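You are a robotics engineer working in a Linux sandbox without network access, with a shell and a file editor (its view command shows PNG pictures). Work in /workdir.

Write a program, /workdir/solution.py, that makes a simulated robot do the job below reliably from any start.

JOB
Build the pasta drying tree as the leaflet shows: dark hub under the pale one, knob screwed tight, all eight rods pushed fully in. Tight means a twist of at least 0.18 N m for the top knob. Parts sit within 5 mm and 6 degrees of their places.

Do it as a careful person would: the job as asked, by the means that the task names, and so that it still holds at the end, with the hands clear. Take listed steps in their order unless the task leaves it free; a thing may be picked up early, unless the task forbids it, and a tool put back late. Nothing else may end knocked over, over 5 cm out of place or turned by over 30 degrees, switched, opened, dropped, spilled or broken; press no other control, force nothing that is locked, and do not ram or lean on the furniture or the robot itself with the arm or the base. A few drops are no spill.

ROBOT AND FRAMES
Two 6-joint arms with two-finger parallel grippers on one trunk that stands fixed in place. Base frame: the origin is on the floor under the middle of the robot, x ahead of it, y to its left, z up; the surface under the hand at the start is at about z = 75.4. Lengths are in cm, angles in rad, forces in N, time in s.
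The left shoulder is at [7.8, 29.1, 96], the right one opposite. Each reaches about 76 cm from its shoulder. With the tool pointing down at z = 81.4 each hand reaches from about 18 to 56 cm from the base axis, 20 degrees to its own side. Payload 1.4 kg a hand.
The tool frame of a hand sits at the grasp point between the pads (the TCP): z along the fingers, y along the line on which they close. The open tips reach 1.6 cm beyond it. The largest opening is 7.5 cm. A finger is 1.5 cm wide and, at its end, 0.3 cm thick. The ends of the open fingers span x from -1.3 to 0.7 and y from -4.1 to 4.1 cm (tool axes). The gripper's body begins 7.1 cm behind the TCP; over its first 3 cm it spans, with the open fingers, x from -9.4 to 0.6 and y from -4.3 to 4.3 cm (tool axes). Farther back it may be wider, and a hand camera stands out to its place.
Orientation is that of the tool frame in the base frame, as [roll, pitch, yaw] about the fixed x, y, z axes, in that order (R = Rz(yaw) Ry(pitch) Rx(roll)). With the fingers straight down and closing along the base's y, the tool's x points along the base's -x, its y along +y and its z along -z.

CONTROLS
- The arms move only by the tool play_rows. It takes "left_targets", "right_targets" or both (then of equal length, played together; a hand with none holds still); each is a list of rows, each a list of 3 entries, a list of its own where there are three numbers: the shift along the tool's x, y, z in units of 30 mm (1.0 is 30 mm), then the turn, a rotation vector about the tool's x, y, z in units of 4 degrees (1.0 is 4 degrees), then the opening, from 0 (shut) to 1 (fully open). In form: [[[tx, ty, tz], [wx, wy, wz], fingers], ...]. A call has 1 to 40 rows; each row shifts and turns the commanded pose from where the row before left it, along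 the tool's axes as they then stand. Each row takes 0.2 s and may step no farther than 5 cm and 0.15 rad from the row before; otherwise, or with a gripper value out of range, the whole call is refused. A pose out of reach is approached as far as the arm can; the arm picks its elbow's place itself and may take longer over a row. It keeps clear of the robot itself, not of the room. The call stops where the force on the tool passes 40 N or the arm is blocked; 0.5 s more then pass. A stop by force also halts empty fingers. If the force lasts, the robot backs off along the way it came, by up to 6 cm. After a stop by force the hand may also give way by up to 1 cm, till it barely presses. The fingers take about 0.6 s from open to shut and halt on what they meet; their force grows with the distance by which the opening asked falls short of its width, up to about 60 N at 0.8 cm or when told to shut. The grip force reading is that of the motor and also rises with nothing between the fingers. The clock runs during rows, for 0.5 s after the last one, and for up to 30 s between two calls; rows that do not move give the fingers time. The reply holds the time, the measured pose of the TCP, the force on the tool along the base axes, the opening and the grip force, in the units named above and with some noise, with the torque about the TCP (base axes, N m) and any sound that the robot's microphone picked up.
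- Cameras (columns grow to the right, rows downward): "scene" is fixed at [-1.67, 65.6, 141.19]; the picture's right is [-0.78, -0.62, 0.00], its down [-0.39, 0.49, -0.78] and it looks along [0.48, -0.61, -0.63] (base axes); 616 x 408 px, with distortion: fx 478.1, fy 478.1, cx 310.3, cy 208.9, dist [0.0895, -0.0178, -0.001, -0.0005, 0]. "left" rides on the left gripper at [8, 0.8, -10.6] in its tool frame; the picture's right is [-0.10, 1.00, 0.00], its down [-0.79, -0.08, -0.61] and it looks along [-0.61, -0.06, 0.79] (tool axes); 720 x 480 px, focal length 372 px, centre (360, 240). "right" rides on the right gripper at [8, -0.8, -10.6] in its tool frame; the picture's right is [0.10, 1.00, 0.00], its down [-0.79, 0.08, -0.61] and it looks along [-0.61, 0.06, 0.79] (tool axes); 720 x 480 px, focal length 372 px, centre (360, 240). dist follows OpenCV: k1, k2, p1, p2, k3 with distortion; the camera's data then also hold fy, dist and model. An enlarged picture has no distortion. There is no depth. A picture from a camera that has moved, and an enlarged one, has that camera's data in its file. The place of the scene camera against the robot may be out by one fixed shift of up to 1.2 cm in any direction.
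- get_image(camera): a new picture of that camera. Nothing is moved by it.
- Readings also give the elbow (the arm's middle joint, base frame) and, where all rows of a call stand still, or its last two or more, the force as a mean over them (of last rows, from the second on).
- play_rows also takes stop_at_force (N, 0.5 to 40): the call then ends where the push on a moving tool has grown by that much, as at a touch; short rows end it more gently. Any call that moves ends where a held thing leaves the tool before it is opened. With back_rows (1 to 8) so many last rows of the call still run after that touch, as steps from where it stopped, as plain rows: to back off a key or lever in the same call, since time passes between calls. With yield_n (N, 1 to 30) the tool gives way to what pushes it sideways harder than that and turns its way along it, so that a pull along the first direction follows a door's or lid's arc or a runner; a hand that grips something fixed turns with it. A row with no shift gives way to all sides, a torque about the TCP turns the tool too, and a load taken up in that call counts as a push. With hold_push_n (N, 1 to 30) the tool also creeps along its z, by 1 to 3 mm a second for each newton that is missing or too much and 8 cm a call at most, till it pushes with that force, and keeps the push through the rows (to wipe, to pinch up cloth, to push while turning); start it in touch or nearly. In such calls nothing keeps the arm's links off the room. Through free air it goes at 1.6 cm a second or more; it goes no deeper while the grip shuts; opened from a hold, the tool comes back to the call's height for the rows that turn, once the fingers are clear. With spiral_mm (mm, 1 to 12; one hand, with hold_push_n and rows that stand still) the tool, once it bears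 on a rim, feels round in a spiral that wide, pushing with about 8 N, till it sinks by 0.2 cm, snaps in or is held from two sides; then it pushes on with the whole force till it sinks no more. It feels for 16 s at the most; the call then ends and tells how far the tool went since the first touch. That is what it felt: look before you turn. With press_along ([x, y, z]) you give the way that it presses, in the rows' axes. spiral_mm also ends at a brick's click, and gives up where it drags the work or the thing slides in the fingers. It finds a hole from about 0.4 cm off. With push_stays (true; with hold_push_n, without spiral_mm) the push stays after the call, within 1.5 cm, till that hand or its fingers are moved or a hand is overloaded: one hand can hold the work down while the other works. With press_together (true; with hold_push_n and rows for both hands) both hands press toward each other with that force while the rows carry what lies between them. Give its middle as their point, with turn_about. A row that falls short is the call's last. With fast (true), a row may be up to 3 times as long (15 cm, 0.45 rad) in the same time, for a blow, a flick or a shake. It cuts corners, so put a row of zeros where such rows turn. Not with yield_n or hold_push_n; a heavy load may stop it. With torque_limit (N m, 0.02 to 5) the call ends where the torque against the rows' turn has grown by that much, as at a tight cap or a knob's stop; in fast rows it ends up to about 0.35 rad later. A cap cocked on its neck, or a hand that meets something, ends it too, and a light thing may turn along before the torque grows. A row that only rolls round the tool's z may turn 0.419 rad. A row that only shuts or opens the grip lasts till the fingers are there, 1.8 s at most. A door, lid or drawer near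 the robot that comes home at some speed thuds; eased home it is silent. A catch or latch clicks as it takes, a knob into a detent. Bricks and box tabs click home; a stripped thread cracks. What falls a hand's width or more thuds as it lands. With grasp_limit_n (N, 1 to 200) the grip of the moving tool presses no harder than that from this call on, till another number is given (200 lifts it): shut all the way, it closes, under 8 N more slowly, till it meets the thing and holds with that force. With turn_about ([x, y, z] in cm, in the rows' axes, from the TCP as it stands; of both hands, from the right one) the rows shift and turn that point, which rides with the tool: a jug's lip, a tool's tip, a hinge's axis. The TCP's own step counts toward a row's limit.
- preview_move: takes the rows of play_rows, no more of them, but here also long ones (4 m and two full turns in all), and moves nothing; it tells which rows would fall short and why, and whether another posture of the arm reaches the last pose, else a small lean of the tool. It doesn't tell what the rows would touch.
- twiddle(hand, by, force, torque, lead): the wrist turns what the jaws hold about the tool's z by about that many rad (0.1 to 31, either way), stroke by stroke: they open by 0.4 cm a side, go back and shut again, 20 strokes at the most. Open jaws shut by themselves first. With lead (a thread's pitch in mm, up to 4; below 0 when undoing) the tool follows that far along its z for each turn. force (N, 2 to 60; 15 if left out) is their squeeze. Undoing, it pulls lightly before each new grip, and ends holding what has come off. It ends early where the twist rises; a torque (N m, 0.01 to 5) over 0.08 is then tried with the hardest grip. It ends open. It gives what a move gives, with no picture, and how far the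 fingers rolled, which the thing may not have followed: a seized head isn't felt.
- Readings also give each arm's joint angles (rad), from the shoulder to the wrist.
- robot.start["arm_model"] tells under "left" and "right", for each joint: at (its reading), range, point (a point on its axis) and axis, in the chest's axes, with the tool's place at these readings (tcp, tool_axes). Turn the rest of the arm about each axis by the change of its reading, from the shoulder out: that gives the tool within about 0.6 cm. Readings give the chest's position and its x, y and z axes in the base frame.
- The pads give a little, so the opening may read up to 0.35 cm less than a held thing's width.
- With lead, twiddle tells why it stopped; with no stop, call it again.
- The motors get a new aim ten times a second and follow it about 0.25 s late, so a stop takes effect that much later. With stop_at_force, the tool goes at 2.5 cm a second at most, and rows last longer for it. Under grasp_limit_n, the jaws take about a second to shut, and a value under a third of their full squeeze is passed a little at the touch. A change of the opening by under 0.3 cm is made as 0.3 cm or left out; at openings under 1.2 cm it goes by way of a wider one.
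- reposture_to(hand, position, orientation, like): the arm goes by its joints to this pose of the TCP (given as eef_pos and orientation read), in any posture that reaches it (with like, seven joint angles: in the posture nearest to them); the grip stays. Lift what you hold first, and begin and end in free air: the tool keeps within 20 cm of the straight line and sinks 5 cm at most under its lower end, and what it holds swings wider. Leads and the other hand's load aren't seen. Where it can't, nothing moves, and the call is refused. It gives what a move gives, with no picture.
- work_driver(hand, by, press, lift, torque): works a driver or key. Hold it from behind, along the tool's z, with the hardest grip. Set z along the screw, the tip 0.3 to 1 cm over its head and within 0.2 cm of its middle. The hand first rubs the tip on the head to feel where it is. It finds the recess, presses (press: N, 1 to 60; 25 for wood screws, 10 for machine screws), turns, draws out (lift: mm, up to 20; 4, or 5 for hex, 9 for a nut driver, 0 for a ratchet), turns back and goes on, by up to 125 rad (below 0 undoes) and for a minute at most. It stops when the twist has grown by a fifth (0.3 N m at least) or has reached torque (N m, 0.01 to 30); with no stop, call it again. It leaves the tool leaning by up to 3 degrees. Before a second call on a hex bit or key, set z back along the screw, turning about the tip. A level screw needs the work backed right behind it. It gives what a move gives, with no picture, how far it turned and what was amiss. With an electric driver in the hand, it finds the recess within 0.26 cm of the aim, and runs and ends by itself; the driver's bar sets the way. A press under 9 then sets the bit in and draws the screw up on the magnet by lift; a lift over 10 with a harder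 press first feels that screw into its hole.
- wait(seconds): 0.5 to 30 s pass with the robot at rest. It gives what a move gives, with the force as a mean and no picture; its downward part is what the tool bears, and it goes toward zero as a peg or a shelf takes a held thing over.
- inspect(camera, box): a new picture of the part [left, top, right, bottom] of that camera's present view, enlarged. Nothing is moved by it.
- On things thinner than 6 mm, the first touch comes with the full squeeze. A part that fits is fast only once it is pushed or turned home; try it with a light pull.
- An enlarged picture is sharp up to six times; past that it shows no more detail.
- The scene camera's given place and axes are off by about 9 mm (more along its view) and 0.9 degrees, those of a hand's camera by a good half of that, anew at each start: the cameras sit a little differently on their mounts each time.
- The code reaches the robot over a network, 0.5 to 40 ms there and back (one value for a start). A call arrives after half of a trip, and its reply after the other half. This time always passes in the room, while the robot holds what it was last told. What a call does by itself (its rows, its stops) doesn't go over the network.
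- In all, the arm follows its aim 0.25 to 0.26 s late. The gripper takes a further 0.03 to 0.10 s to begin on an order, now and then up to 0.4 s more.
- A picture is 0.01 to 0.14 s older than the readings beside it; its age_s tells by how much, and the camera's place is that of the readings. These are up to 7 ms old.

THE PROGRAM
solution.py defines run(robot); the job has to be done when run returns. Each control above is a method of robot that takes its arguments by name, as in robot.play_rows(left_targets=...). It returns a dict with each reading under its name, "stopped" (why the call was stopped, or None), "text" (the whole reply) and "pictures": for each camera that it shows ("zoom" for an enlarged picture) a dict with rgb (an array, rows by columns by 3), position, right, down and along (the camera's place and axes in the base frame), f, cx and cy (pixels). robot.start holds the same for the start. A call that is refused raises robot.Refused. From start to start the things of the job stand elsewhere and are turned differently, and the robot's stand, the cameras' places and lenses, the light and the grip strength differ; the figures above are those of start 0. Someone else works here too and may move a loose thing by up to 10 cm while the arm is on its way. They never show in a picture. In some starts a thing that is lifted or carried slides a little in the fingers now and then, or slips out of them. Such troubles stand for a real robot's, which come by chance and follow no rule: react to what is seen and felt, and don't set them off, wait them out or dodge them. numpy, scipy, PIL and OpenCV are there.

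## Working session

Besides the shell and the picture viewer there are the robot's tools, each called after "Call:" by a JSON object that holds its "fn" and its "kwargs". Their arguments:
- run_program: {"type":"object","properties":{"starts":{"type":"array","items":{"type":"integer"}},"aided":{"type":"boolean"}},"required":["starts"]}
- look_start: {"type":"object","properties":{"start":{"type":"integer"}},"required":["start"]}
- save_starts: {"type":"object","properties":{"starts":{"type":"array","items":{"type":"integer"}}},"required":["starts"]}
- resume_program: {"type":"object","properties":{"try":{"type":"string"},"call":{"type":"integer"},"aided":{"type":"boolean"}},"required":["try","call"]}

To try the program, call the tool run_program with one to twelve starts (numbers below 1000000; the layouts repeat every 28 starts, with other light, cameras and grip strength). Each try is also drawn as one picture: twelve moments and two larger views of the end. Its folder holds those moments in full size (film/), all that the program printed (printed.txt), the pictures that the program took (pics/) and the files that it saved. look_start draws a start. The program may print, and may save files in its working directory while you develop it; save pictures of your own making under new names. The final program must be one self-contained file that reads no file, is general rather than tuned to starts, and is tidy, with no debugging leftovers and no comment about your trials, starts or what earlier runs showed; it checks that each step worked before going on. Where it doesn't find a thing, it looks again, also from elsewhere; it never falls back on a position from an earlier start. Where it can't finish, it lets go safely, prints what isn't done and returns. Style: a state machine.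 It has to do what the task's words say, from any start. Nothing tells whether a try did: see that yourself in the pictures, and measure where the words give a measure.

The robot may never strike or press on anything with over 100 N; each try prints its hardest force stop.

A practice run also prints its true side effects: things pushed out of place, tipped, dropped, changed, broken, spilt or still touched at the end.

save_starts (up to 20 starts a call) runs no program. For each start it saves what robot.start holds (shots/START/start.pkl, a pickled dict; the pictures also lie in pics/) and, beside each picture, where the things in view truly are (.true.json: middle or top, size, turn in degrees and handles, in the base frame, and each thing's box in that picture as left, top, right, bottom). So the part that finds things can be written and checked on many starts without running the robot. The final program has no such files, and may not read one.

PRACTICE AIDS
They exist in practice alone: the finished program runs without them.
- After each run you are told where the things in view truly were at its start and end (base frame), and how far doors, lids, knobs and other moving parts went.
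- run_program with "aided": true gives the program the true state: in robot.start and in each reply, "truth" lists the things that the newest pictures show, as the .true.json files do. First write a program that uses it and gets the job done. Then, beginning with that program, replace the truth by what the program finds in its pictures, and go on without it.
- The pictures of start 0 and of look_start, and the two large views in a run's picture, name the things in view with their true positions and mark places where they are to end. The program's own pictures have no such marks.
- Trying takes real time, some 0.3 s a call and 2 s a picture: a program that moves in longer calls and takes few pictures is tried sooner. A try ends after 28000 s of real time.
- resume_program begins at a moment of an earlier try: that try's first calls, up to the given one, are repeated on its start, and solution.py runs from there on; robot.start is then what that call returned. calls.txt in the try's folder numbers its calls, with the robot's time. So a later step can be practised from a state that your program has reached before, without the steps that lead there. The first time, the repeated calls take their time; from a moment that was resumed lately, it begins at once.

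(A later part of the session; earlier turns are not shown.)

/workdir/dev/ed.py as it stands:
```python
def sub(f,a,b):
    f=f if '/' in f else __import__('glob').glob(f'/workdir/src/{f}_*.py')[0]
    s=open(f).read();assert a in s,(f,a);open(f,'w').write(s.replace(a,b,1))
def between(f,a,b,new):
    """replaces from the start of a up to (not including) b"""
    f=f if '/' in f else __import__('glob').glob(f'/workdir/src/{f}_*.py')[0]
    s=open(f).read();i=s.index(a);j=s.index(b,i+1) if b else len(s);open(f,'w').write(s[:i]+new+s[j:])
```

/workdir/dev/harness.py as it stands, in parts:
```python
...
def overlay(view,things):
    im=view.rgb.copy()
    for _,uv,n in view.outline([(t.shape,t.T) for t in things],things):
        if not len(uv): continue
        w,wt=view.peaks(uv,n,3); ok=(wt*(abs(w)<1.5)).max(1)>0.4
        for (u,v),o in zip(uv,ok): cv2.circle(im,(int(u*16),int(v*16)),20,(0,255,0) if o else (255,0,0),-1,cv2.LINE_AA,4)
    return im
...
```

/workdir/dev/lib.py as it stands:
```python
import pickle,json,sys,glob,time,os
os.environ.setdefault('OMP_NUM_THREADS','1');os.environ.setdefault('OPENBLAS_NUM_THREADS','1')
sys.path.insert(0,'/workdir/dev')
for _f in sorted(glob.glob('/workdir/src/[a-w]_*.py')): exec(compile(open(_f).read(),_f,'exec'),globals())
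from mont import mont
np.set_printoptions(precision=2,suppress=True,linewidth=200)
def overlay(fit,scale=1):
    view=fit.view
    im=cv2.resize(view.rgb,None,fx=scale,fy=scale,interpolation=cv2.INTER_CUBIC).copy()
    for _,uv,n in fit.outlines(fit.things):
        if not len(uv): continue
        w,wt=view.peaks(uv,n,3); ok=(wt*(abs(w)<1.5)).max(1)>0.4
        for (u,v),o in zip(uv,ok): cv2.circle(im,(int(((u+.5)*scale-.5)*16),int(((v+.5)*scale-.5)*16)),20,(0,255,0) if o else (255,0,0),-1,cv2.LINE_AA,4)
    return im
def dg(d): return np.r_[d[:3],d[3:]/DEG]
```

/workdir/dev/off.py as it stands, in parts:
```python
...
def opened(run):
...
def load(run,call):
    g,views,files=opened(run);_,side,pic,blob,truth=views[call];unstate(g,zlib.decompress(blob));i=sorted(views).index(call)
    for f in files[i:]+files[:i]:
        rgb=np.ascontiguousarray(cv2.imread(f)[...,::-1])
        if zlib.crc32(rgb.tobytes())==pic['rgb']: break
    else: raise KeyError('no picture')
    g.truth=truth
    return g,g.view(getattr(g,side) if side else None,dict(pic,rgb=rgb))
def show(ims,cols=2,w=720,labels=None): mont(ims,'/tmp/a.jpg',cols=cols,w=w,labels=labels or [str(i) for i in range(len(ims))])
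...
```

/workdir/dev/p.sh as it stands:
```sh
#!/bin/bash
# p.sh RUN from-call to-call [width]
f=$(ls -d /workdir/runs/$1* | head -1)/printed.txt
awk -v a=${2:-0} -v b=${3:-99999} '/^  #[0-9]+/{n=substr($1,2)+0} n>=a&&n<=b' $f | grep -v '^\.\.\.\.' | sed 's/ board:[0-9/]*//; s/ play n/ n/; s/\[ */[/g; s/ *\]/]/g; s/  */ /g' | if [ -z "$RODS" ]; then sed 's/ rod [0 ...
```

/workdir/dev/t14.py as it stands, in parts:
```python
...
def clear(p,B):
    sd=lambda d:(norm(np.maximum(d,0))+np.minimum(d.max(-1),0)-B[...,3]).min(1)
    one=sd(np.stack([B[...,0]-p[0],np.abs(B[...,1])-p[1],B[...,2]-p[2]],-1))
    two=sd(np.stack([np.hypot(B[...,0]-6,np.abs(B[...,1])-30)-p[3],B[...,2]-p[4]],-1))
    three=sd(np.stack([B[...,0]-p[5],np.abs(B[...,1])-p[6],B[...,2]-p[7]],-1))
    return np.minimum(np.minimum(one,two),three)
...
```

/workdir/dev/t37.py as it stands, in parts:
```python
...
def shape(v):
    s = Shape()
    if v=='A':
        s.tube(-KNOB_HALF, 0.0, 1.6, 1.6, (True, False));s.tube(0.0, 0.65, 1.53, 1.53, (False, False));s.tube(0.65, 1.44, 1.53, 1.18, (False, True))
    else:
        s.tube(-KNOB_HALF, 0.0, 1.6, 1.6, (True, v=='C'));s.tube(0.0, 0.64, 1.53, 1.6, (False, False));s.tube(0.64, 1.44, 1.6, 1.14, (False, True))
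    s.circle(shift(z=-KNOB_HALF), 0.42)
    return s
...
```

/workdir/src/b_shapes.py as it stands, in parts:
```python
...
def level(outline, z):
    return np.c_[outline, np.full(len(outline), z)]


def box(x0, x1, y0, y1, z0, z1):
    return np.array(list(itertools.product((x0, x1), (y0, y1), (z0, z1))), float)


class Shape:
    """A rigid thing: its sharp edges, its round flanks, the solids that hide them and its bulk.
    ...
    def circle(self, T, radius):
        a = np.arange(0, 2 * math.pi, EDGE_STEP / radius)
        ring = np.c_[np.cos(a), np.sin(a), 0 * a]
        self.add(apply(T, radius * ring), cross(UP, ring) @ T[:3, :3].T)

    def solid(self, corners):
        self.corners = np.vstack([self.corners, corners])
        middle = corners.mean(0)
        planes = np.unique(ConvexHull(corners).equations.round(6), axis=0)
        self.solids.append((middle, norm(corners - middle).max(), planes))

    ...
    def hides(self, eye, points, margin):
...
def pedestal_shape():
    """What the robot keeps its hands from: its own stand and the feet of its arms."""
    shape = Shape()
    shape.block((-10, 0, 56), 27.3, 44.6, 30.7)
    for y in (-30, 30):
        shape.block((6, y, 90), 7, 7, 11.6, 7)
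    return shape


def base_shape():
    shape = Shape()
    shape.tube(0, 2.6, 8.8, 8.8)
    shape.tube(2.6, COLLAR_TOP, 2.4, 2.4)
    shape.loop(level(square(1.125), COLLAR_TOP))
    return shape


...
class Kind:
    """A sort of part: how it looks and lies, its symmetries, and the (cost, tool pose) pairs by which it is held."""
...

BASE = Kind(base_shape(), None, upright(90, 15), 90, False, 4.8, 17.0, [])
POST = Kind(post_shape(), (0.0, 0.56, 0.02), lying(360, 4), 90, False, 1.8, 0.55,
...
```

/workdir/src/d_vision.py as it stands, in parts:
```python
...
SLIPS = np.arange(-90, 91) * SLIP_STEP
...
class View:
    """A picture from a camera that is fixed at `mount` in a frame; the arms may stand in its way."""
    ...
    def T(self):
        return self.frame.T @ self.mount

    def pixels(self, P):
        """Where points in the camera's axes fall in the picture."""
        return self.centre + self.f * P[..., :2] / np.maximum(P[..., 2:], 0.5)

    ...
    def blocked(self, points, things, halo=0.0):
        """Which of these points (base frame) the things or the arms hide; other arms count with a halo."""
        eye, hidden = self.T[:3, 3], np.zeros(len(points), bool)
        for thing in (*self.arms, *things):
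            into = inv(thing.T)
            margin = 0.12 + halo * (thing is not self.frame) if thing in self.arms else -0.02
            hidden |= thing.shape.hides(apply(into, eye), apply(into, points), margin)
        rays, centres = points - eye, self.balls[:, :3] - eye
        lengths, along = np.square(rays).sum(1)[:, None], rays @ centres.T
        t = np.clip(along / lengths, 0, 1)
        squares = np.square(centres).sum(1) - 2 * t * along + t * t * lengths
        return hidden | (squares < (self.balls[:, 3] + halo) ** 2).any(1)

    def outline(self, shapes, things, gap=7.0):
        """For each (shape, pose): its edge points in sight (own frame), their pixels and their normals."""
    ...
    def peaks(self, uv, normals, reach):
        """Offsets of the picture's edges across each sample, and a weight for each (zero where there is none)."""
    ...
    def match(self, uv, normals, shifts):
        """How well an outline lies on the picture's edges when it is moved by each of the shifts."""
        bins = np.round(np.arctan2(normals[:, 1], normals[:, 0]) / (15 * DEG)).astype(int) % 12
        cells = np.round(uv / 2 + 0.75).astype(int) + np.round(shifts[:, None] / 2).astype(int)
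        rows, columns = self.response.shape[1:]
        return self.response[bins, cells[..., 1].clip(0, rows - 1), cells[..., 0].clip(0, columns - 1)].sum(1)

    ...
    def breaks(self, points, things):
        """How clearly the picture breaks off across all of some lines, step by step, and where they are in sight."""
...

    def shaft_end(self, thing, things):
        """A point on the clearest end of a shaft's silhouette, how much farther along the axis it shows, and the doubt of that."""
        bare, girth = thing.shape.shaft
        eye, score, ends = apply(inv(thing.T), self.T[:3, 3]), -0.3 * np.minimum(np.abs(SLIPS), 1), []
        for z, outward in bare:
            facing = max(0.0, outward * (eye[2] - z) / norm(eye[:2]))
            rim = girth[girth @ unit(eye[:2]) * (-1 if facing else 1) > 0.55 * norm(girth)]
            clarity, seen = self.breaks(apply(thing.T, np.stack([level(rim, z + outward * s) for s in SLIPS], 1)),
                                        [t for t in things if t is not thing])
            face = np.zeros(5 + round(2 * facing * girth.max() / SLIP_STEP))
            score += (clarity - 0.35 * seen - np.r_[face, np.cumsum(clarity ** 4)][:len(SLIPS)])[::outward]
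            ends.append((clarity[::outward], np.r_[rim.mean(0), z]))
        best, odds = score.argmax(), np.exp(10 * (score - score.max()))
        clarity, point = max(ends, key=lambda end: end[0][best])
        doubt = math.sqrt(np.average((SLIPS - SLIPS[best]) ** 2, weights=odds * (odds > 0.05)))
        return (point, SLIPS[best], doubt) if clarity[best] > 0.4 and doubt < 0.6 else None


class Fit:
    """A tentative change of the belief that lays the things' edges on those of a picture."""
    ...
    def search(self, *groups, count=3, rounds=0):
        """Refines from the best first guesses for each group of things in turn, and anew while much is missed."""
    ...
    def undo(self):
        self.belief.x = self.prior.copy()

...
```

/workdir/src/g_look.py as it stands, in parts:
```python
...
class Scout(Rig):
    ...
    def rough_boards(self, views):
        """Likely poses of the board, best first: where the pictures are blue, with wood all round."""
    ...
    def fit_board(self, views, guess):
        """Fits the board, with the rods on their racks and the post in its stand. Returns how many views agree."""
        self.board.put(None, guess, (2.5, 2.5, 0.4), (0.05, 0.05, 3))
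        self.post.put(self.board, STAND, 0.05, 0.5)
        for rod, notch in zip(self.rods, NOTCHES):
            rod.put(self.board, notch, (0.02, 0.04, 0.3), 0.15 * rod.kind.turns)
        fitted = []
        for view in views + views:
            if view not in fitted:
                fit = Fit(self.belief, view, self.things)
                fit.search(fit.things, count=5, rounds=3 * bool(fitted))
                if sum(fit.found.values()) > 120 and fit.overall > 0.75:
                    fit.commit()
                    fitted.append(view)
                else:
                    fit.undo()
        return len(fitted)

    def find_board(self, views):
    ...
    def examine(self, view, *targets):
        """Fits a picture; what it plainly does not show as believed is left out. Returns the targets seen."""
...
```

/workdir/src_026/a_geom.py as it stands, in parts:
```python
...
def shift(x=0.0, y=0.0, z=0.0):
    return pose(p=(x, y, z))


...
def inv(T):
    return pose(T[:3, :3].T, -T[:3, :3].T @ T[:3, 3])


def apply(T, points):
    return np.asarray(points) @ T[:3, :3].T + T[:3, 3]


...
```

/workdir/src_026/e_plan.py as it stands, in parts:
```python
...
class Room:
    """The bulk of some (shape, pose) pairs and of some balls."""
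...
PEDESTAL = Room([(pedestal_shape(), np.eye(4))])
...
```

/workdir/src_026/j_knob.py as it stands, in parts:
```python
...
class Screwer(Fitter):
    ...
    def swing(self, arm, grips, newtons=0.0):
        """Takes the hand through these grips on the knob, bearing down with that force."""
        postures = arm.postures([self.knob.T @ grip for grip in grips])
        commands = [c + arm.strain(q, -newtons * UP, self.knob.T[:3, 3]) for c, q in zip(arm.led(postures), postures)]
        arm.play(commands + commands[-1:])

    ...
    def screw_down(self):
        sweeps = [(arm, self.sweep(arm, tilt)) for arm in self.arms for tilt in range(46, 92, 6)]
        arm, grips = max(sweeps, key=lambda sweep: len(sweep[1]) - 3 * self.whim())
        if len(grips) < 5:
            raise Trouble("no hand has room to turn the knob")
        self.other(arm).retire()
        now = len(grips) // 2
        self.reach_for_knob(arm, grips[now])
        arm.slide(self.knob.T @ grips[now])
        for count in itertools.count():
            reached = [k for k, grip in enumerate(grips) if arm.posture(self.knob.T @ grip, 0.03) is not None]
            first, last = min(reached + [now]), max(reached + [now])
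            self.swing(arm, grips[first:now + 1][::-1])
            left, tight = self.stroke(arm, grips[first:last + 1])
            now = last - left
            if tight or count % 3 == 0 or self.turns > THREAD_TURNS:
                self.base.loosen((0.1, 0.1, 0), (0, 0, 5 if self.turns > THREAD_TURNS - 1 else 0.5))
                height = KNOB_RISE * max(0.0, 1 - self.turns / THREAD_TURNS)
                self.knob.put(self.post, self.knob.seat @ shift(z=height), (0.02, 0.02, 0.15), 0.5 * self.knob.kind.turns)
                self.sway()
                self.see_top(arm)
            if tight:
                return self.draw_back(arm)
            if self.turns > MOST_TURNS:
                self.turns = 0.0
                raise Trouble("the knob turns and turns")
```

View /tmp/a.jpg

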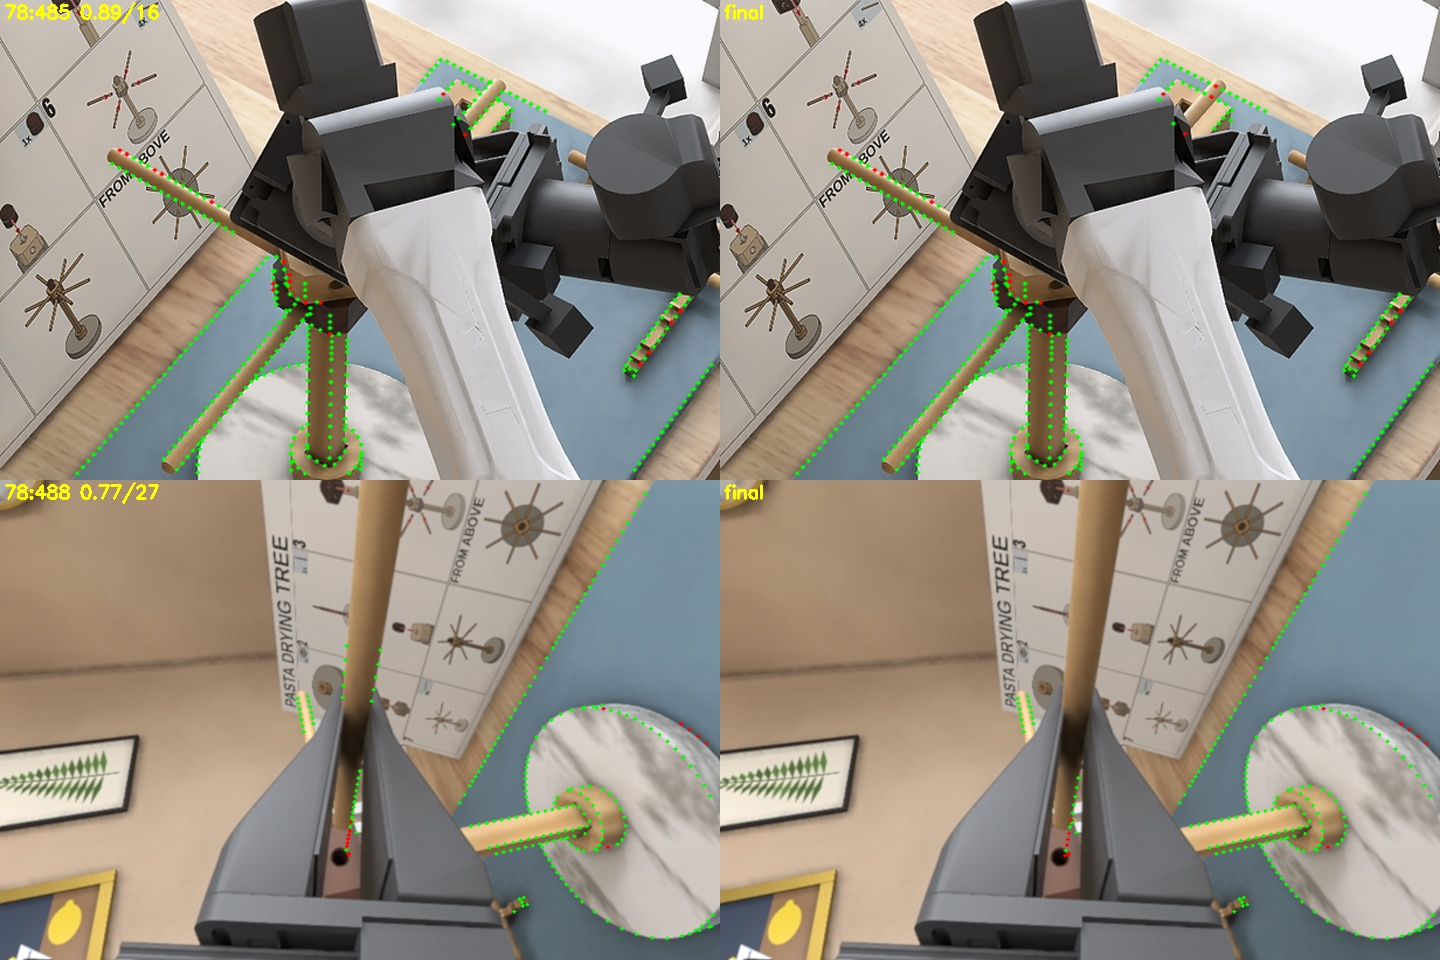

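```bash
cd /workdir/dev; python3 - <<'E'
from ed import *
sub('d','''    def shaft_end(self, thing, things):
''','''    def backing(self, shape, T, things):
        """How many of the edge samples of a shape at T the picture shows, less those that it does not."""
        (_, uv, normals), = self.outline([(shape, T)], things)
        return (2 * self.peaks(uv, normals, 3)[1].max(1) - 1).sum() if len(uv) else 0.0

    def shaft_end(self, thing, things):
''')
sub('d','''        bare, girth = thing.shape.shaft
''','''        (bare, girth), others = thing.shape.shaft, [t for t in things if t is not thing]
''')
sub('d','''self.breaks(apply(thing.T, np.stack([level(rim, z + outward * s) for s in SLIPS], 1)),
                                        [t for t in things if t is not thing])''','''self.breaks(apply(thing.T, np.stack([level(rim, z + outward * s) for s in SLIPS], 1)), others)''')
sub('d','''        return (point, SLIPS[best], doubt) if clarity[best] > 0.4 and doubt < 0.6 else None
''','''        before, after = [self.backing(thing.shape, thing.T @ shift(z=slip), others) for slip in (0, SLIPS[best])]
        return (point, SLIPS[best], doubt) if clarity[best] > 0.4 and doubt < 0.6 and after > before - 5 else None
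''')
E
cat > t41.py <<'E'
# looks with a large lengthwise correction: would the flank check keep it?
from off import *
import sys,re
old=View.backing;B=[]
def backing(s,*a): B.append(old(s,*a));return 0.0
View.backing=backing
oe=View.shaft_end;R=[]
def se(s,t,th): r=oe(s,t,th);R.append((t,r,B[-2:]));return r
View.shaft_end=se
for run in sorted(r.split('/')[-1] for a in sys.argv[1:] for r in glob.glob(f'/workdir/runs/{a}*')):
    todo=[]
    for l in open(f'/workdir/runs/{run}/printed.txt'):
        m=re.match(r'== (\w+) ',l)
        if m: st=m[1]
        m=re.match(r'  #(\d+) look (\w+) f(\d+)',l)
        if m and '|' in l:
            for n,vals in re.findall(r'(rod \d|post)\[([^\]]*)\]',l.split('|')[1]):
                z=float(vals.split()[2])
                if abs(z)>0.55: todo.append((int(m[1]),n,z,st))
    for c,n,z,st in todo:
        g,v=load(run,c);p=next(q for q in g.parts if q.name==n);R.clear()
        if not p.known: continue
        g.examine(v,p)
        for t,r,b in R: print(run[9:],c,st,v.frame.side if v.frame in g.arms else 'scene',n,z,r and round(float(r[1]),2),np.round(b,1),'REJ' if b[1]<=b[0]-5 else '',flush=True)
    opened.cache_clear()
E
ls -d ../runs/026* | xargs -n1 basename > /tmp/r26; (python3 t41.py $(head -6 /tmp/r26) > /tmp/t1.txt & python3 t41.py $(tail -6 /tmp/r26) > /tmp/t2.txt; wait); cat /tmp/t1.txt /tmp/t2.txt
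```

```text
100 650 PRESENT right rod 3 0.96 0.2 [38.4 37.3] 
100 657 PRESENT right rod 3 -0.83 -0.8 [49.3 45.5] 
57 28 GRASP right post 0.61 None [143.1 143.1] 
59 380 PRESENT left rod 5 0.77 0.4 [42.5 42.5] 
59 550 PRESENT right rod 2 0.62 0.4 [34.2 33.1] 
69 604 PRESENT right rod 3 0.77 0.7 [34.6 30.7] 
71 603 PRESENT right rod 3 1.21 1.15 [36.7 32.8] 
71 790 GRASP left rod 3 -1.17 -1.15 [72.5 73.3] 
71 808 PRESENT right rod 3 -1.21 -1.0 [37.6 35.6] 
76 582 PRESENT right rod 3 0.63 0.05 [38.4 37.5] 
76 630 GRASP right rod 7 -0.59 -0.1 [73.6 72.7] 
77 777 PRESENT right rod 3 0.58 0.35 [31.7 29.8] 
78 485 PRESENT scene rod 6 -4.44 -4.35 [15.5  1.9] REJ
78 488 PRESENT right rod 6 -4.5 -4.5 [22.2 10.4] REJ
78 563 LOCATE right rod 6 -3.78 -0.2 [135.8 135.2] 
78 583 PRESENT left rod 6 0.58 0.55 [49.7 44.1] REJ
```

```bash
cd /workdir/dev; python3 - <<'E'
from ed import *
sub('d','after > before - 5','after > before - 8')
E
./p.sh 026_start95 1 30 200 | head -50; cat > t42.py <<'E'
from off import *
import sys
run='026_start95';g,views,files=opened(run);cs=sorted(views)[:6];print(cs)
ims=[]
vs=[load(run,c)[1] for c in cs[:3]]
print(g.find_board(vs))
guess=g.rough_boards(vs)[0];print(g.fit_board(vs,guess))
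for v in vs:
    f=Fit(g.belief,v,g.things);f.search(f.things,count=5,rounds=3);print(f.overall,sum(f.found.values()));im=overlay(v,g.things);f.undo()
    if v.frame is g.tripod:
        for p in [(x,y,z) for x in (0,5,10,15,17.3) for y in (-44.6,-30,0,30,44.6) for z in (86.7,)]:
            u=v.pixels(apply(inv(v.T),np.array(p,float)));cv2.circle(im,tuple(map(int,u)),2,(255,255,0),-1)
    ims.append(im)
show(ims,2,900)
E
python3 t42.py
```

```text
 #1 t1.0 L repo n0 p[30.59 30.02 103.06] F[-0.6 1. 1.1] M[-0.01 -0.03 -0.01] g7.49 0 
 #2 t1.7 R repo n0 p[29.39 -16.35 103.07] F[-0.1 -0.2 -0.7] M[-0.01 -0.01 -0.01] g7.49 0 
 #3 t4.0 L n9 p[27.03 30.98 101.05] F[3.3 -1.2 3.7] M[0. 0.1 0.07] g7.49 0 
 #4 t6.7 R n11 p[27.11 -30.93 101.01] F[2. 0.8 2.1] M[0.02 0.04 -0.05] g7.49 0 
!! TROUBLE SURVEY the board is not seen
SURVEY: the board is not seen
== RECOVER None call 7 t7 wall 76 T:post[47.0,-39.0,90.8]y-90t0 dark[47.0,16.0,78.0]y-90t0 pale[47.0,25.5,78.0]y-90t0 knob[52.6,-31.3,78.2]y-58t0 base[38.0,-7.0,78.9]y-90t0
 #8 t33.2 L wait n0 p[26.98 31. 100.95] F[1. -0.7 1.2] M[0. 0. 0.] g7.49 0 {'seconds': 1.0} 
 #8 t33.2 R wait n0 p[27.07 -30.96 100.95] F[0.3 0.4 1.2] M[0. 0.02 -0.03] g7.49 0 {'seconds': 1.0} 
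 #9 t33.9 L repo n0 p[26.99 30.99 100.97] F[-0.5 -0.5 -0.4] M[-0.01 -0.02 0.] g7.49 0 
 #10 t34.6 R repo n0 p[27.07 -30.93 100.95] F[0. 0.9 0.5] M[0.01 -0.02 0.03] g7.49 0 
 #11 t35.3 L n1 p[26.99 30.99 100.97] F[0. 0.1 0.3] M[-0.02 -0.02 0.02] g7.49 0 
 #12 t36.0 R n1 p[27.03 -30.98 100.96] F[0.7 1.9 -1.1] M[-0.01 0. -0.06] g7.49 0 
== SURVEY None call 12 t36 wall 99 T:post[47.0,-39.0,90.8]y-90t0 dark[47.0,16.0,78.0]y-90t0 pale[47.0,25.5,78.0]y-90t0 knob[52.6,-31.3,78.2]y-58t0 base[38.0,-7.0,78.9]y-90t0
 #13 t36.8 L repo n0 p[26.99 30.99 100.97] F[0.7 0.3 0.6] M[-0.01 0.01 0.] g7.49 0 
 #14 t37.5 R repo n0 p[27.02 -30.96 100.93] F[-0.2 0.5 0.3] M[-0.01 0. -0.03] g7.49 0 
 #15 t39.8 L n9 p[24.95 22.13 108.04] F[1. 1.4 -1.5] M[-0.02 -0.05 -0.03] g7.49 0 
 #16 t42.1 R n9 p[25. -22.07 108.09] F[1.1 -0.4 -1.1] M[0.04 -0.02 0.04] g7.49 0 
!! TROUBLE SURVEY the board is not seen
SURVEY: the board is not seen
== RECOVER None call 19 t42 wall 175 T:post[47.0,-39.0,90.8]y-90t0 dark[47.0,16.0,78.0]y-90t0 pale[47.0,25.5,78.0]y-90t0 knob[52.6,-31.3,78.2]y-58t0 base[38.0,-7.0,78.9]y-90t0
 #20 t56.6 L wait n0 p[24.96 22.12 108.1] F[1.7 0.7 -0.4] M[-0.02 -0.03 -0.05] g7.49 0 {'seconds': 1.0} 
 #20 t56.6 R wait n0 p[25.01 -22.05 108.15] F[1.7 -1.3 -1.3] M[0.04 -0.03 0.05] g7.49 0 {'seconds': 1.0} 
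 #21 t57.3 L repo n0 p[24.96 22.13 108.09] F[0.3 0.4 0.2] M[0.03 -0.01 -0.01] g7.49 0 
 #22 t58.0 R repo n0 p[25.01 -22.05 108.15] F[0.8 -0.2 -1.] M[0. -0.01 0.01] g7.49 0 
 #23 t60.3 L n9 p[26.97 31.04 100.96] F[0. -0.9 1.3] M[0.05 0.09 -0.01] g7.49 0 
 #24 t62.6 R n9 p[27.08 -30.95 101.01] F[-1. 1.7 1.] M[-0.01 0.04 -0.08] g7.49 0 
== SURVEY None call 24 t63 wall 192 T:post[47.0,-39.0,90.8]y-90t0 dark[47.0,16.0,78.0]y-90t0 pale[47.0,25.5,78.0]y-90t0 knob[52.6,-31.3,78.2]y-58t0 base[38.0,-7.0,78.9]y-90t0
 #25 t63.4 L repo n0 p[26.96 31.02 100.97] F[0.2 0.4 0.5] M[0.02 -0.01 0.01] g7.49 0 
 #26 t64.1 R repo n0 p[27.09 -30.92 101.02] F[-0.4 -0.5 0.3] M[0. 0.05 0.01] g7.49 0 
 #27 t66.0 L n7 p[26.03 35.99 104.88] F[-0.6 -2.2 -3.9] M[0.09 -0.06 0.07] g7.49 0 
 #28 t67.9 R n7 p[25.93 -36.02 104.97] F[-1. 2.9 -3.] M[-0.02 -0.02 -0.08] g7.49 0 
[5, 6, 7, 17, 18, 19]
False
2
0.72985536 160.56818
0.9415263 169.47473
0.9197652 247.41684
```

View /tmp/a.jpg

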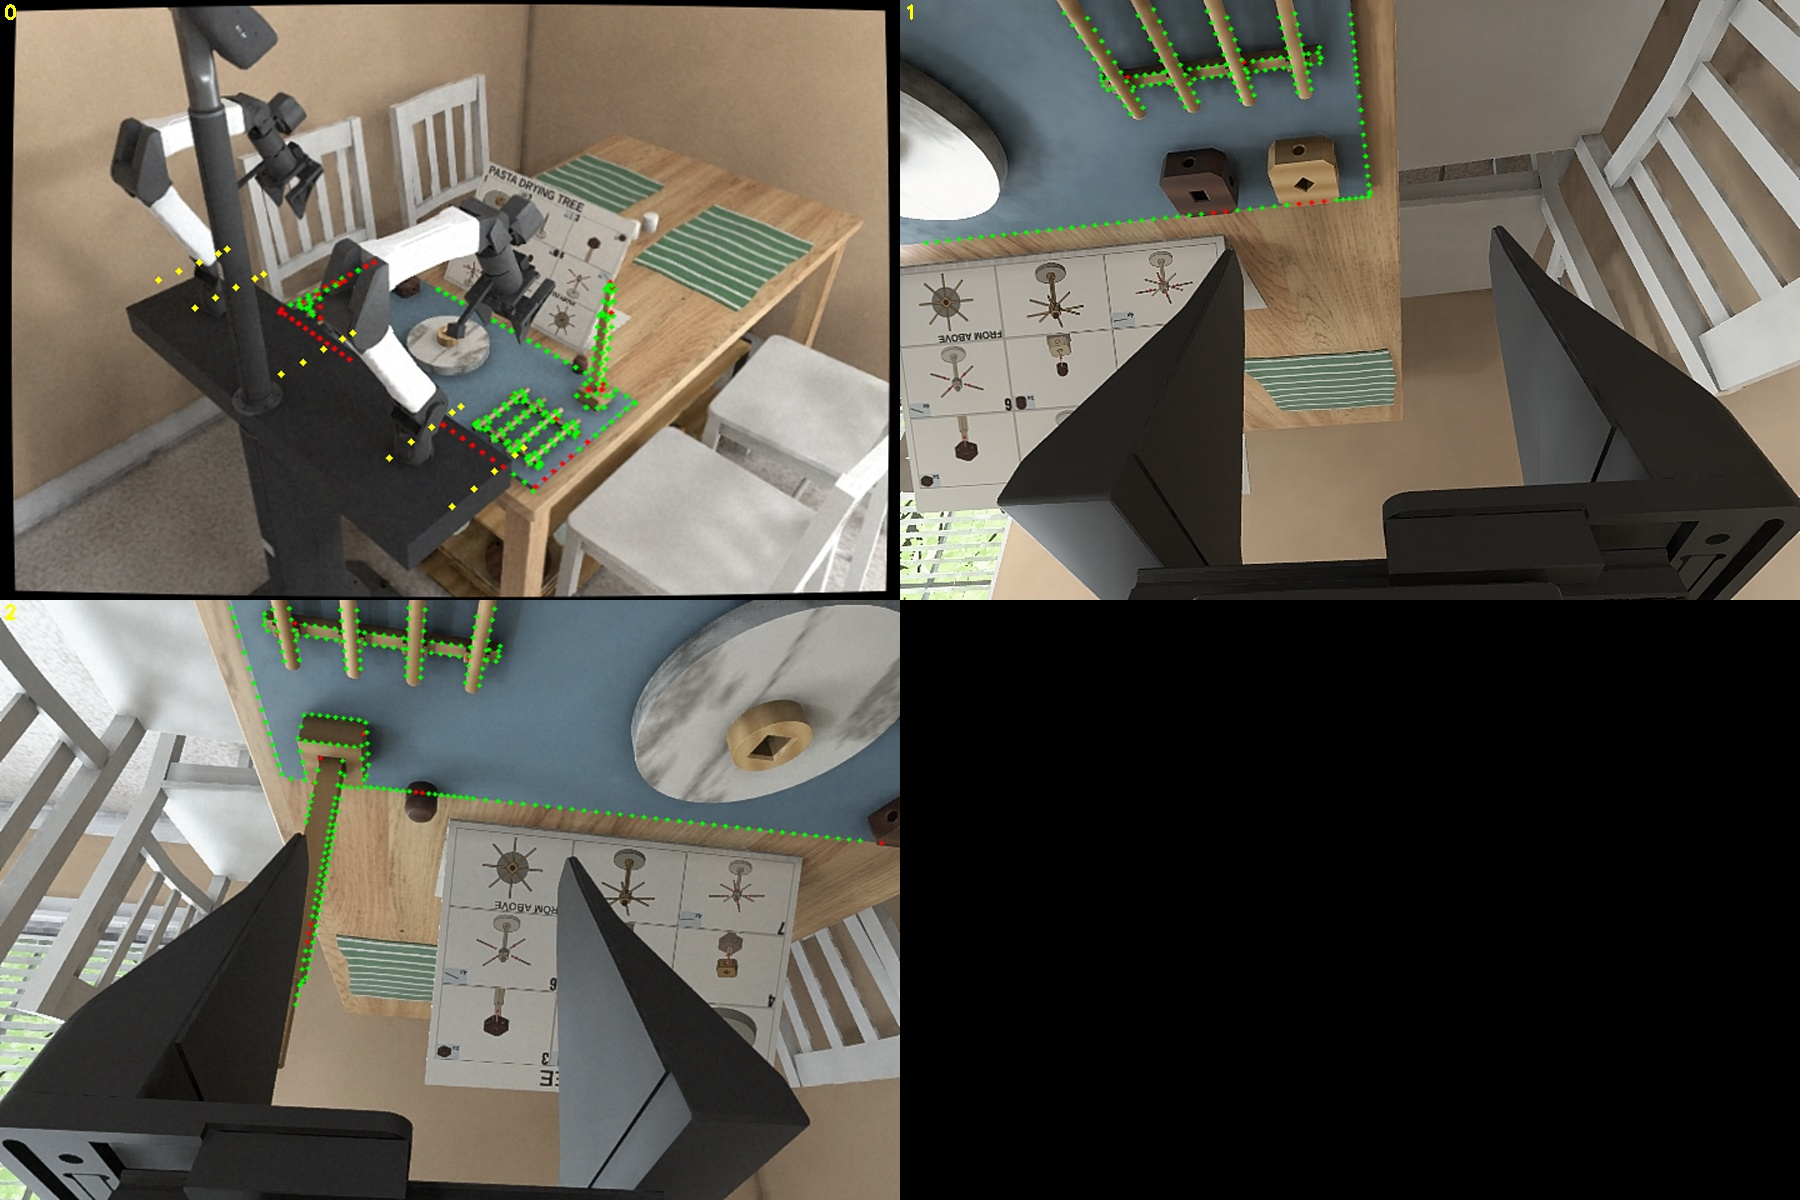

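```bash
cd /workdir/dev; cat ../src/e_plan.py | sed -n 1,92p; python3 - <<'E'
from off import *
run='026_start95';g,views,files=opened(run)
vs=[load(run,c)[1] for c in (5,6,7)]
g.fit_board(vs,g.rough_boards(vs)[0]);v=vs[0]
f=Fit(g.belief,v,g.things);f.search(f.things,count=5,rounds=3)
k=616/900
def ray(u,w): return v.T[:3,:3]@np.r_[(np.array([u,w])*k-v.centre)/v.f,1]
e=v.T[:3,3]
for z in (83,84,85,86):
    print(z,[ (e+r*(z-e[2])/r[2]).round(1) for r in (ray(510,467),ray(410,540),ray(127,307),ray(205,268),ray(257,403))])
E
```

```text
# ---------------------------------------------------------------- keeping clear

LEVERS = np.array([45.0, 45.0, 35.0, 24.0, 19.0, 12.0])


def placed(T, balls):
    return np.c_[apply(T, balls[:, :3]), balls[:, 3]]


def space_between(a, b):
    squares = np.square(a[:, :3]).sum(1)[:, None] + np.square(b[:, :3]).sum(1) - 2 * a[:, :3] @ b[:, :3].T
    return (np.sqrt(np.abs(squares)) - a[:, 3:] - b[:, 3]).min(initial=np.inf)


def read_balls(side, q):
    """An arm's bulk by its readings alone, which is what the robot keeps its other arm from."""
    return np.vstack([placed(fk(side, q), hand_balls(3.0)), arm_balls(side, q)])


class Room:
    """The bulk of some (shape, pose) pairs and of some balls."""

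    def __init__(self, shapes, balls=()):
        blocks = [(inv(T @ place)[:3], size) for shape, T in shapes for place, size in shape.blocks]
        self.into, self.sizes = np.reshape([b[0] for b in blocks], (-1, 3, 4)), np.reshape([b[1] for b in blocks], (-1, 4))
        self.balls = np.reshape(balls, (-1, 4))

    def clearance(self, balls):
        P = np.abs(self.into[:, :, :3] @ balls[:, :3].T + self.into[:, :, 3:]) - self.sizes[:, :3, None]
        flat = np.hypot(np.maximum(P[:, 0], 0), np.maximum(P[:, 1], 0)) + np.minimum(P[:, :2].max(1), 0)
        flat -= self.sizes[:, 3:]
        apart = np.hypot(np.maximum(flat, 0), np.maximum(P[:, 2], 0)) + np.minimum(np.maximum(flat, P[:, 2]), 0)
        return min((apart - balls[:, 3]).min(initial=np.inf), space_between(balls, self.balls))


PEDESTAL = Room([(pedestal_shape(), np.eye(4))])


def own_room(side, q):
    """How far the hand is from the robot's own body."""
    return PEDESTAL.clearance(placed(fk(side, q), hand_balls(OPENING)[30:]))


def travel(a, b):
    return norm((a - b) * LEVERS)


def route(start, goal, rest, clearance, margin, rng):
    """Postures from start to goal between which the clearance keeps the margin, or None."""
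    ends = [(q, clearance(q) - 0.15) for q in (start, goal)]

    def spare(q):
        if leeway(q) < min(0.03, leeway(start), leeway(goal)) - 0.001:
            return -1.0
        return clearance(q) - min([margin] + [c + 0.12 * travel(q, end) for end, c in ends])

    def passable(a, b):
        t, length = 0.0, travel(a, b)
        while t < length:
            room = spare(a + (b - a) * t / length)
            if room < 0:
                return False
            t += max(0.8, 0.6 * room)
        return True

    nodes, checked = [start, goal], {}
    for attempt in range(10):
        points = np.array(nodes)
        costs = travel(points[:, None], points) + 3.0
        while True:
            for (i, j), fine in checked.items():
                costs[i, j] = costs[j, i] = costs[i, j] if fine else np.inf
            distances, before = dijkstra(costs, indices=1, return_predecessors=True)
            if np.isinf(distances[0]):
                break
            path = [0]
            while path[-1] != 1:
                path.append(before[path[-1]])
            for i, j in zip(path, path[1:]):
                if (i, j) not in checked:
                    checked[i, j] = passable(nodes[i], nodes[j])
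                if not checked[i, j]:
                    break
            else:
                return [nodes[i] for i in path]
        for _ in range(24):
            q = rng.dirichlet((0.5, 0.5, 0.3)) @ (start, goal, rest) + rng.normal(size=6) * (4 + 1.5 * attempt) / LEVERS
            if spare(q) > 0.3:
                nodes.append(q)
    return None


83 [array([ 16.5, -43.2,  83. ]), array([ -5.8, -42. ,  83. ]), array([-6.3, 46.6, 83. ]), array([13.9, 48.1, 83. ]), array([-4.3,  1. , 83. ])]
84 [array([ 15.7, -43.7,  84. ]), array([ -6.3, -42.6,  84. ]), array([-6.8, 45.2, 84. ]), array([13.2, 46.6, 84. ]), array([-4.9, -0. , 84. ])]
85 [array([ 15. , -44.3,  85. ]), array([ -6.9, -43.1,  85. ]), array([-7.4, 43.7, 85. ]), array([12.5, 45.2, 85. ]), array([-5.4, -1. , 85. ])]
86 [array([ 14.3, -44.9,  86. ]), array([ -7.4, -43.7,  86. ]), array([-7.9, 42.3, 86. ]), array([11.8, 43.7, 86. ]), array([-5.9, -2. , 86. ])]
```

```bash
cd /workdir/dev; python3 - <<'E'
from ed import *
sub('b','''    """What the robot keeps its hands from: its own stand and the feet of its arms."""
    shape = Shape()
''','''    """The robot's stand: the slab and the mast that hide things, and the bulk that it keeps its hands from."""
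    shape = Shape()
    shape.solid(box(-7, 14.5, -44, 44, 80, 84.5))
    shape.solid(box(-8, -2, -3, 3, 84.5, 150))
''')
sub('b','''BASE = Kind(base_shape()''','''PEDESTAL = pedestal_shape()
BASE = Kind(base_shape()''')
sub('e','PEDESTAL = Room([(pedestal_shape(), np.eye(4))])','OWN_BODY = Room([(PEDESTAL, np.eye(4))])')
sub('e','return PEDESTAL.clearance','return OWN_BODY.clearance')
sub('d','''        eye, hidden = self.T[:3, 3], np.zeros(len(points), bool)
        for thing in (*self.arms''','''        eye = self.T[:3, 3]
        hidden = PEDESTAL.hides(eye, points, 0.0)
        for thing in (*self.arms''')
sub('d','''the things or the arms hide; other''','''the robot or the things hide; other''')
sub('g','fit.overall > 0.75:','fit.overall > 0.72:')
E
grep -n PEDESTAL *.py | head; python3 t42.py; ./p.sh 026_start111 236 256 220; ./p.sh 026_start69 250 262 220
```

```text
[5, 6, 7, 17, 18, 19]
True
3
0.7280536 159.44374
0.943631 169.85358
0.9197297 247.40729
 #236 look left f882 hand[0.1 0.04 -0.03 -0.09 0.21 0.07] dark hub:7/7 pale hub:192/208 knob:88/97 | post(NO)[0.19 -0.19 0.08 -0.37 -0.19 0.13] knob[0.09 -0.01 0.07 -0.72 -0.73 0.13]
> seen_in_seat knob True h 0.61+-0.04 T:post[53.0,8.0,92.0]y-90t0 knob[53.0,8.0,107.1]y-64t0 base[53.0,8.0,78.9]y-90t0
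== SCREW knob call 236 t478 wall 1031
 #237 t479.4 R n1 p[27.26 -31.44 101.12] F[2.7 0.4 4.] M[-0.03 0.01 -0.01] g5.08 0 
 #238 t480.1 L n1 p[47.7 10.29 111.79] F[-0.4 -0.2 -1.6] M[0.03 -0.05 0.01] g5.06 0 
 #239 t481.9 L n6 p[49.14 10.3 108.77] F[4.5 -3. 2.6] M[-0.01 0.1 0.08] g5.06 0 
 #240 look left f372 hand[0.02 -0.02 -0.03 0.05 0.03 0.03] post:4/4 dark hub:30/31 pale hub:80/95 knob:49/54 | knob[0.1 -0.02 0. -0.03 -0.01 0.18] dark hub[0.08 -0.02 0.01 0.01 0.05 0.2] pale hub[0.04 -0.07 0.01 -0.03 0.
 #241 t483.6 L n4 p[53. 8.34 107.04] F[-3. 2.8 -1.5] M[0.08 0.05 -0.03] g5.06 0 
 #242 t486.4 L n11 p[52.83 7.57 107.19] F[2.4 -2.5 0.4] M[0.07 -0.07 -0.04] g5.06 0 
 #243 t489.9 L n15 p[52.89 7.51 107.37] F[-2.8 4.1 -2.5] M[0. -0.05 0.01] g5.06 0 
 #244 t491.5 L n1 p[52.91 7.51 107.3] F[1.6 -2.8 2.6] M[-0.04 0.07 -0.04] g3.1 40 {'grasp_limit_n': 42} 
 #245 t493.4 L n7 p[52.73 7.82 107.2] F[2.5 -1.9 2.4] M[-0.01 0.1 0.1] g3.08 40 
 #246 t495.4 L n7 p[52.78 8.3 107.21] F[-5.7 1. 1.2] M[-0.05 0.15 0.08] g3.08 39 
 #247 t497.1 L n6 p[53.16 8.53 107.2] F[-6.5 -1.5 -0.1] M[-0.1 0.11 0.03] g3.08 39 
 #248 t497.9 L n1 p[53.13 8.45 107.23] F[7.3 0.1 4.4] M[0.21 0.11 0.03] g3.08 40 
 #249 t499.2 L n1 p[53.14 8.42 107.21] F[0.3 0.2 0.4] M[0.01 -0.02 -0.02] g5.08 0 
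> stroke (0, False) n18 turns 0.35 T:post[53.0,8.0,92.0]y-91t0 knob[53.0,8.0,107.1]y168t0 base[53.0,8.0,78.9]y-90t0
 #250 look left f372 hand[-0.03 0.02 0. -0.01 -0.09 0.04] dark hub:61/62 pale hub:108/134 knob:46/47 | knob[-0.01 -0.04 -0.05 0.42 -0.02 -1.27] dark hub[-0.02 -0. -0.02 0.25 0.11 -1.27] pale hub[-0.02 -0. -0.03 0.19 -0.0
!! TROUBLE SCREW a place is out of the left arm's reach
SCREW: a place is out of the left arm's reach
== RECOVER knob call 250 t499 wall 1073 T:post[53.0,8.0,92.0]y-91t0 dark[53.0,8.0,100.7]y-91t0 pale[53.0,8.0,103.5]y-47t0 knob[53.0,8.0,107.1]y168t0 base[53.0,8.0,78.9]y-90t0
 #251 t501.1 L wait n0 p[53.16 8.41 107.23] F[1.6 -0.3 0.5] M[0.01 0.04 0.02] g5.08 0 {'seconds': 1.0} 
 #251 t501.1 R wait n0 p[27.2 -31.39 101.05] F[0.2 -0.9 1.2] M[0. 0.01 0.01] g5.08 0 {'seconds': 1.0} 
 #252 t501.8 L repo n0 p[53.16 8.41 107.23] F[-0.1 -0.5 0.4] M[0. -0.02 -0.02] g5.08 0 
 #253 t502.8 L n2 p[53.17 9.52 107.78] F[-9.6 -2.3 -3.6] M[0.04 -0.01 0.07] g5.08 0 
 #254 t503.5 R repo n0 p[27.2 -31.39 101.05] F[1.1 0.8 0.6] M[0.01 0.02 -0.01] g5.08 0 
 #255 t509.2 L n25 p[27.16 30.74 100.9] F[1. -0.7 1.7] M[-0.03 0.03 0.] g5.08 0 
 #256 t510.0 R n1 p[27.32 -31.22 101.08] F[-3.8 -1.3 -6.6] M[-0.03 -0.01 0.06] g5.08 0 
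 #250 t506.5 L n15 p[48.26 2.62 107.47] F[0.2 1.5 -1.1] M[-0.03 0. 0.] g5.08 0 
 #251 t508.0 L n1 p[48.26 2.58 107.51] F[-0.6 -0.3 0.2] M[0. 0.05 0.] g3.1 38 {'grasp_limit_n': 42} 
 #252 t510.1 L n8 p[48.23 3.07 107.48] F[-0.9 -1.3 3.] M[0.05 0.14 0.13] g3.1 38 
 #253 t512.0 L n7 p[48.45 3.36 107.45] F[-3.1 0.8 0.2] M[0.03 0.01 0.06] g3.1 38 
 #254 t513.7 L n6 p[48.71 3.53 106.95] F[-5.1 -0.6 0.] M[0.01 0.02 0.01] g3.1 38 
 #255 t514.4 L n1 p[48.78 3.38 107.53] F[-8.8 -0.5 -0.3] M[-0.01 -0.09 0.04] g3.1 37 
 #256 t515.4 L n1 p[48.55 3.37 107.24] F[7.7 0.2 3.3] M[0.03 0.01 -0.02] g5.08 0 
> stroke (0, False) n18 turns 2.48 T:post[48.0,3.0,92.0]y-91t0 knob[48.0,3.0,106.8]y-4t0 base[48.0,3.0,78.9]y-90t0
 #257 look left f372 hand[-0.03 0.02 -0.03 -0.05 -0.04 0.08] dark hub:32/35 pale hub:88/127 knob:50/56 | knob[-0.05 -0.09 -0.06 0.29 -0.03 -0.74] dark hub[-0.06 -0.06 -0.04 0.2 0.09 -0.75] pale hub[-0.09 -0.01 -0.04 0.19
!! TROUBLE SCREW a place is out of the left arm's reach
SCREW: a place is out of the left arm's reach
== RECOVER knob call 257 t515 wall 1192 T:post[48.0,3.0,92.0]y-91t0 dark[48.0,3.0,100.7]y-92t0 pale[48.0,3.0,103.5]y-136t0 knob[48.0,3.0,106.8]y-4t0 base[48.0,3.0,78.9]y-90t0
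 #258 t518.5 L wait n0 p[48.62 3.48 107.22] F[-0.3 0.1 0.7] M[0.04 0.03 0.03] g5.08 0 {'seconds': 1.0} 
 #258 t518.5 R wait n0 p[27.49 -31.34 101.36] F[-0.3 -0.2 0.6] M[-0.02 0.02 -0.04] g5.08 0 {'seconds': 1.0} 
 #259 t519.2 L repo n0 p[48.61 3.47 107.23] F[-0.6 0.5 0.] M[0.01 -0.02 -0.02] g5.08 0 
 #260 t520.0 L n1 p[48.61 3.47 107.23] F[-0.2 0.1 -0.5] M[-0.06 -0.02 0.] g5.08 0 
 #261 t520.7 R repo n0 p[27.5 -31.36 101.35] F[-0.9 -0.2 -0.7] M[-0.01 -0.03 0.04] g5.08 0 
 #262 t527.2 L n29 p[27.63 30.98 101.49] F[2.3 0.4 3.4] M[-0.01 0.08 0.01] g5.08 0 
```

```bash
cd /workdir/dev; python3 - <<'E'
from ed import *
sub('j','''is not None]
            first, last = min(reached + [now]), max(reached + [now])
            self.swing(arm, grips[first:now + 1][::-1])
''','''is not None] or [now]
            first, last = reached[0], reached[-1]
            self.swing(arm, grips[first:np.clip(now, first, last) + 1][::-1])
''')
E
cat all.sh; cd ..; time dev/all.sh "[0,4,8,17]" "[5,14,26,23]" 3 2>&1 | tail -40
```

```text
#!/bin/bash
# all.sh "[layouts A]" "[layouts B]" seed
cd /workdir/dev; (timeout 575 python3 sim.py "$1" $3 > /tmp/s1.txt 2>&1 &  timeout 575 python3 sim.py "$2" $3 > /tmp/s2.txt 2>&1; wait)
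cut -c1-${W:-220} /tmp/s1.txt /tmp/s2.txt | grep -E 'LAY|TROUBLE|SELF-[1-9]|LIMIT|NO|UNSEEN|Error|\[[0-9]{2}s|d0.[12][0-9]!? (push|seat)'
 post   clear4.9 take r az-0t76r0 d0.11 seat1 0.08 [3s]
LAYOUT 0 [48.0, 8.0] FINISH  troubles 0 clock 1088 pics 134 cpu 65
 knob   take r az-0t30r0 LAY[ 34.31 -17.39] take r az58t0r58 d0.04 seat1 0.04 screw l 18 az18t58r0 seat1 0.04 [5s]
LAYOUT 4 [38.0, -2.0] FINISH  troubles 0 clock 1105 pics 133 cpu 64
LAYOUT 8 [38.0, -2.0] FINISH  troubles 0 clock 1094 pics 137 cpu 60
 rod 2    90 take l az0t6r0 d0.17! d0.11 push l az6t90r-90 z-0 hold az72t73r0 seat1 0.07 [12s]
 rod 5   -90 take r az-0t48r0 d0.10 push r az52t70r-67 z-1 hold az-66t73r0 seat1 0.08 [9s]
 rod 7   -45 take r az-63t0r-63 d0.10 push r az45t60r90 z-0 hold az-54t91r0 seat1 0.12 [7s]
LAYOUT 17 [43.0, 3.0] FINISH  troubles 0 clock 1084 pics 138 cpu 69
 dark h take l az0t33r0 LAY[31.85  4.23] take r az90t45r0 d0.04 seat1 0.05 [2s]
 rod 5   -90 take r az-54t0r-54 d0.12! d0.07 push r az-0t75r90 z0 hold az-72t73r0 seat1 0.08 [10s]
LAYOUT 5 [43.0, -7.0] FINISH  troubles 0 clock 1111 pics 140 cpu 70
LAYOUT 14 [38.0, -2.0] FINISH  troubles 0 clock 1079 pics 128 cpu 58
 post   clear9.0 take r az-0t68r0 d0.14 seat1 0.11 [3s]
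 rod 1     0 take l az-0t6r0 d0.18! d0.16! d0.14 push l az-83t61r-86 z-0 hold az18t91r0 seat1 0.17 [7s]
 rod 4   135 take l az-180t6r180 TROUBLE(REGRIP: no clear way for the left arm) LAY[ 31.  -18.5] take r az180t6r180 d0.06 SELF-0.9 SELF-1.6 SELF-1.9 SELF-1.5 SELF-1.1 push r az38t60r-93 z3 hold az-72t82r0 SELF-1.6 SELF-1
LAYOUT 26 [38.0, 3.0] FINISH  troubles 1 clock 1137 pics 148 cpu 140
 dark h take l az0t24r0 LAY[35.52 14.87] take l az0t54r0 d0.04 seat1 0.05 [3s]
 rod 2    90 take l az-42t0r-42 d0.10 push l az0t90r90 z-0 hold az78t55r0 seat1 0.08 [11s]
 rod 7   -45 take r az80t0r80 d0.10 push r az45t60r90 z-0 hold az-48t91r0 seat1 0.17 [6s]
LAYOUT 23 [48.0, 3.0] FINISH  troubles 0 clock 1106 pics 136 cpu 67
real	5m37.202s
user	9m52.067s
sys	0m1.121s
```

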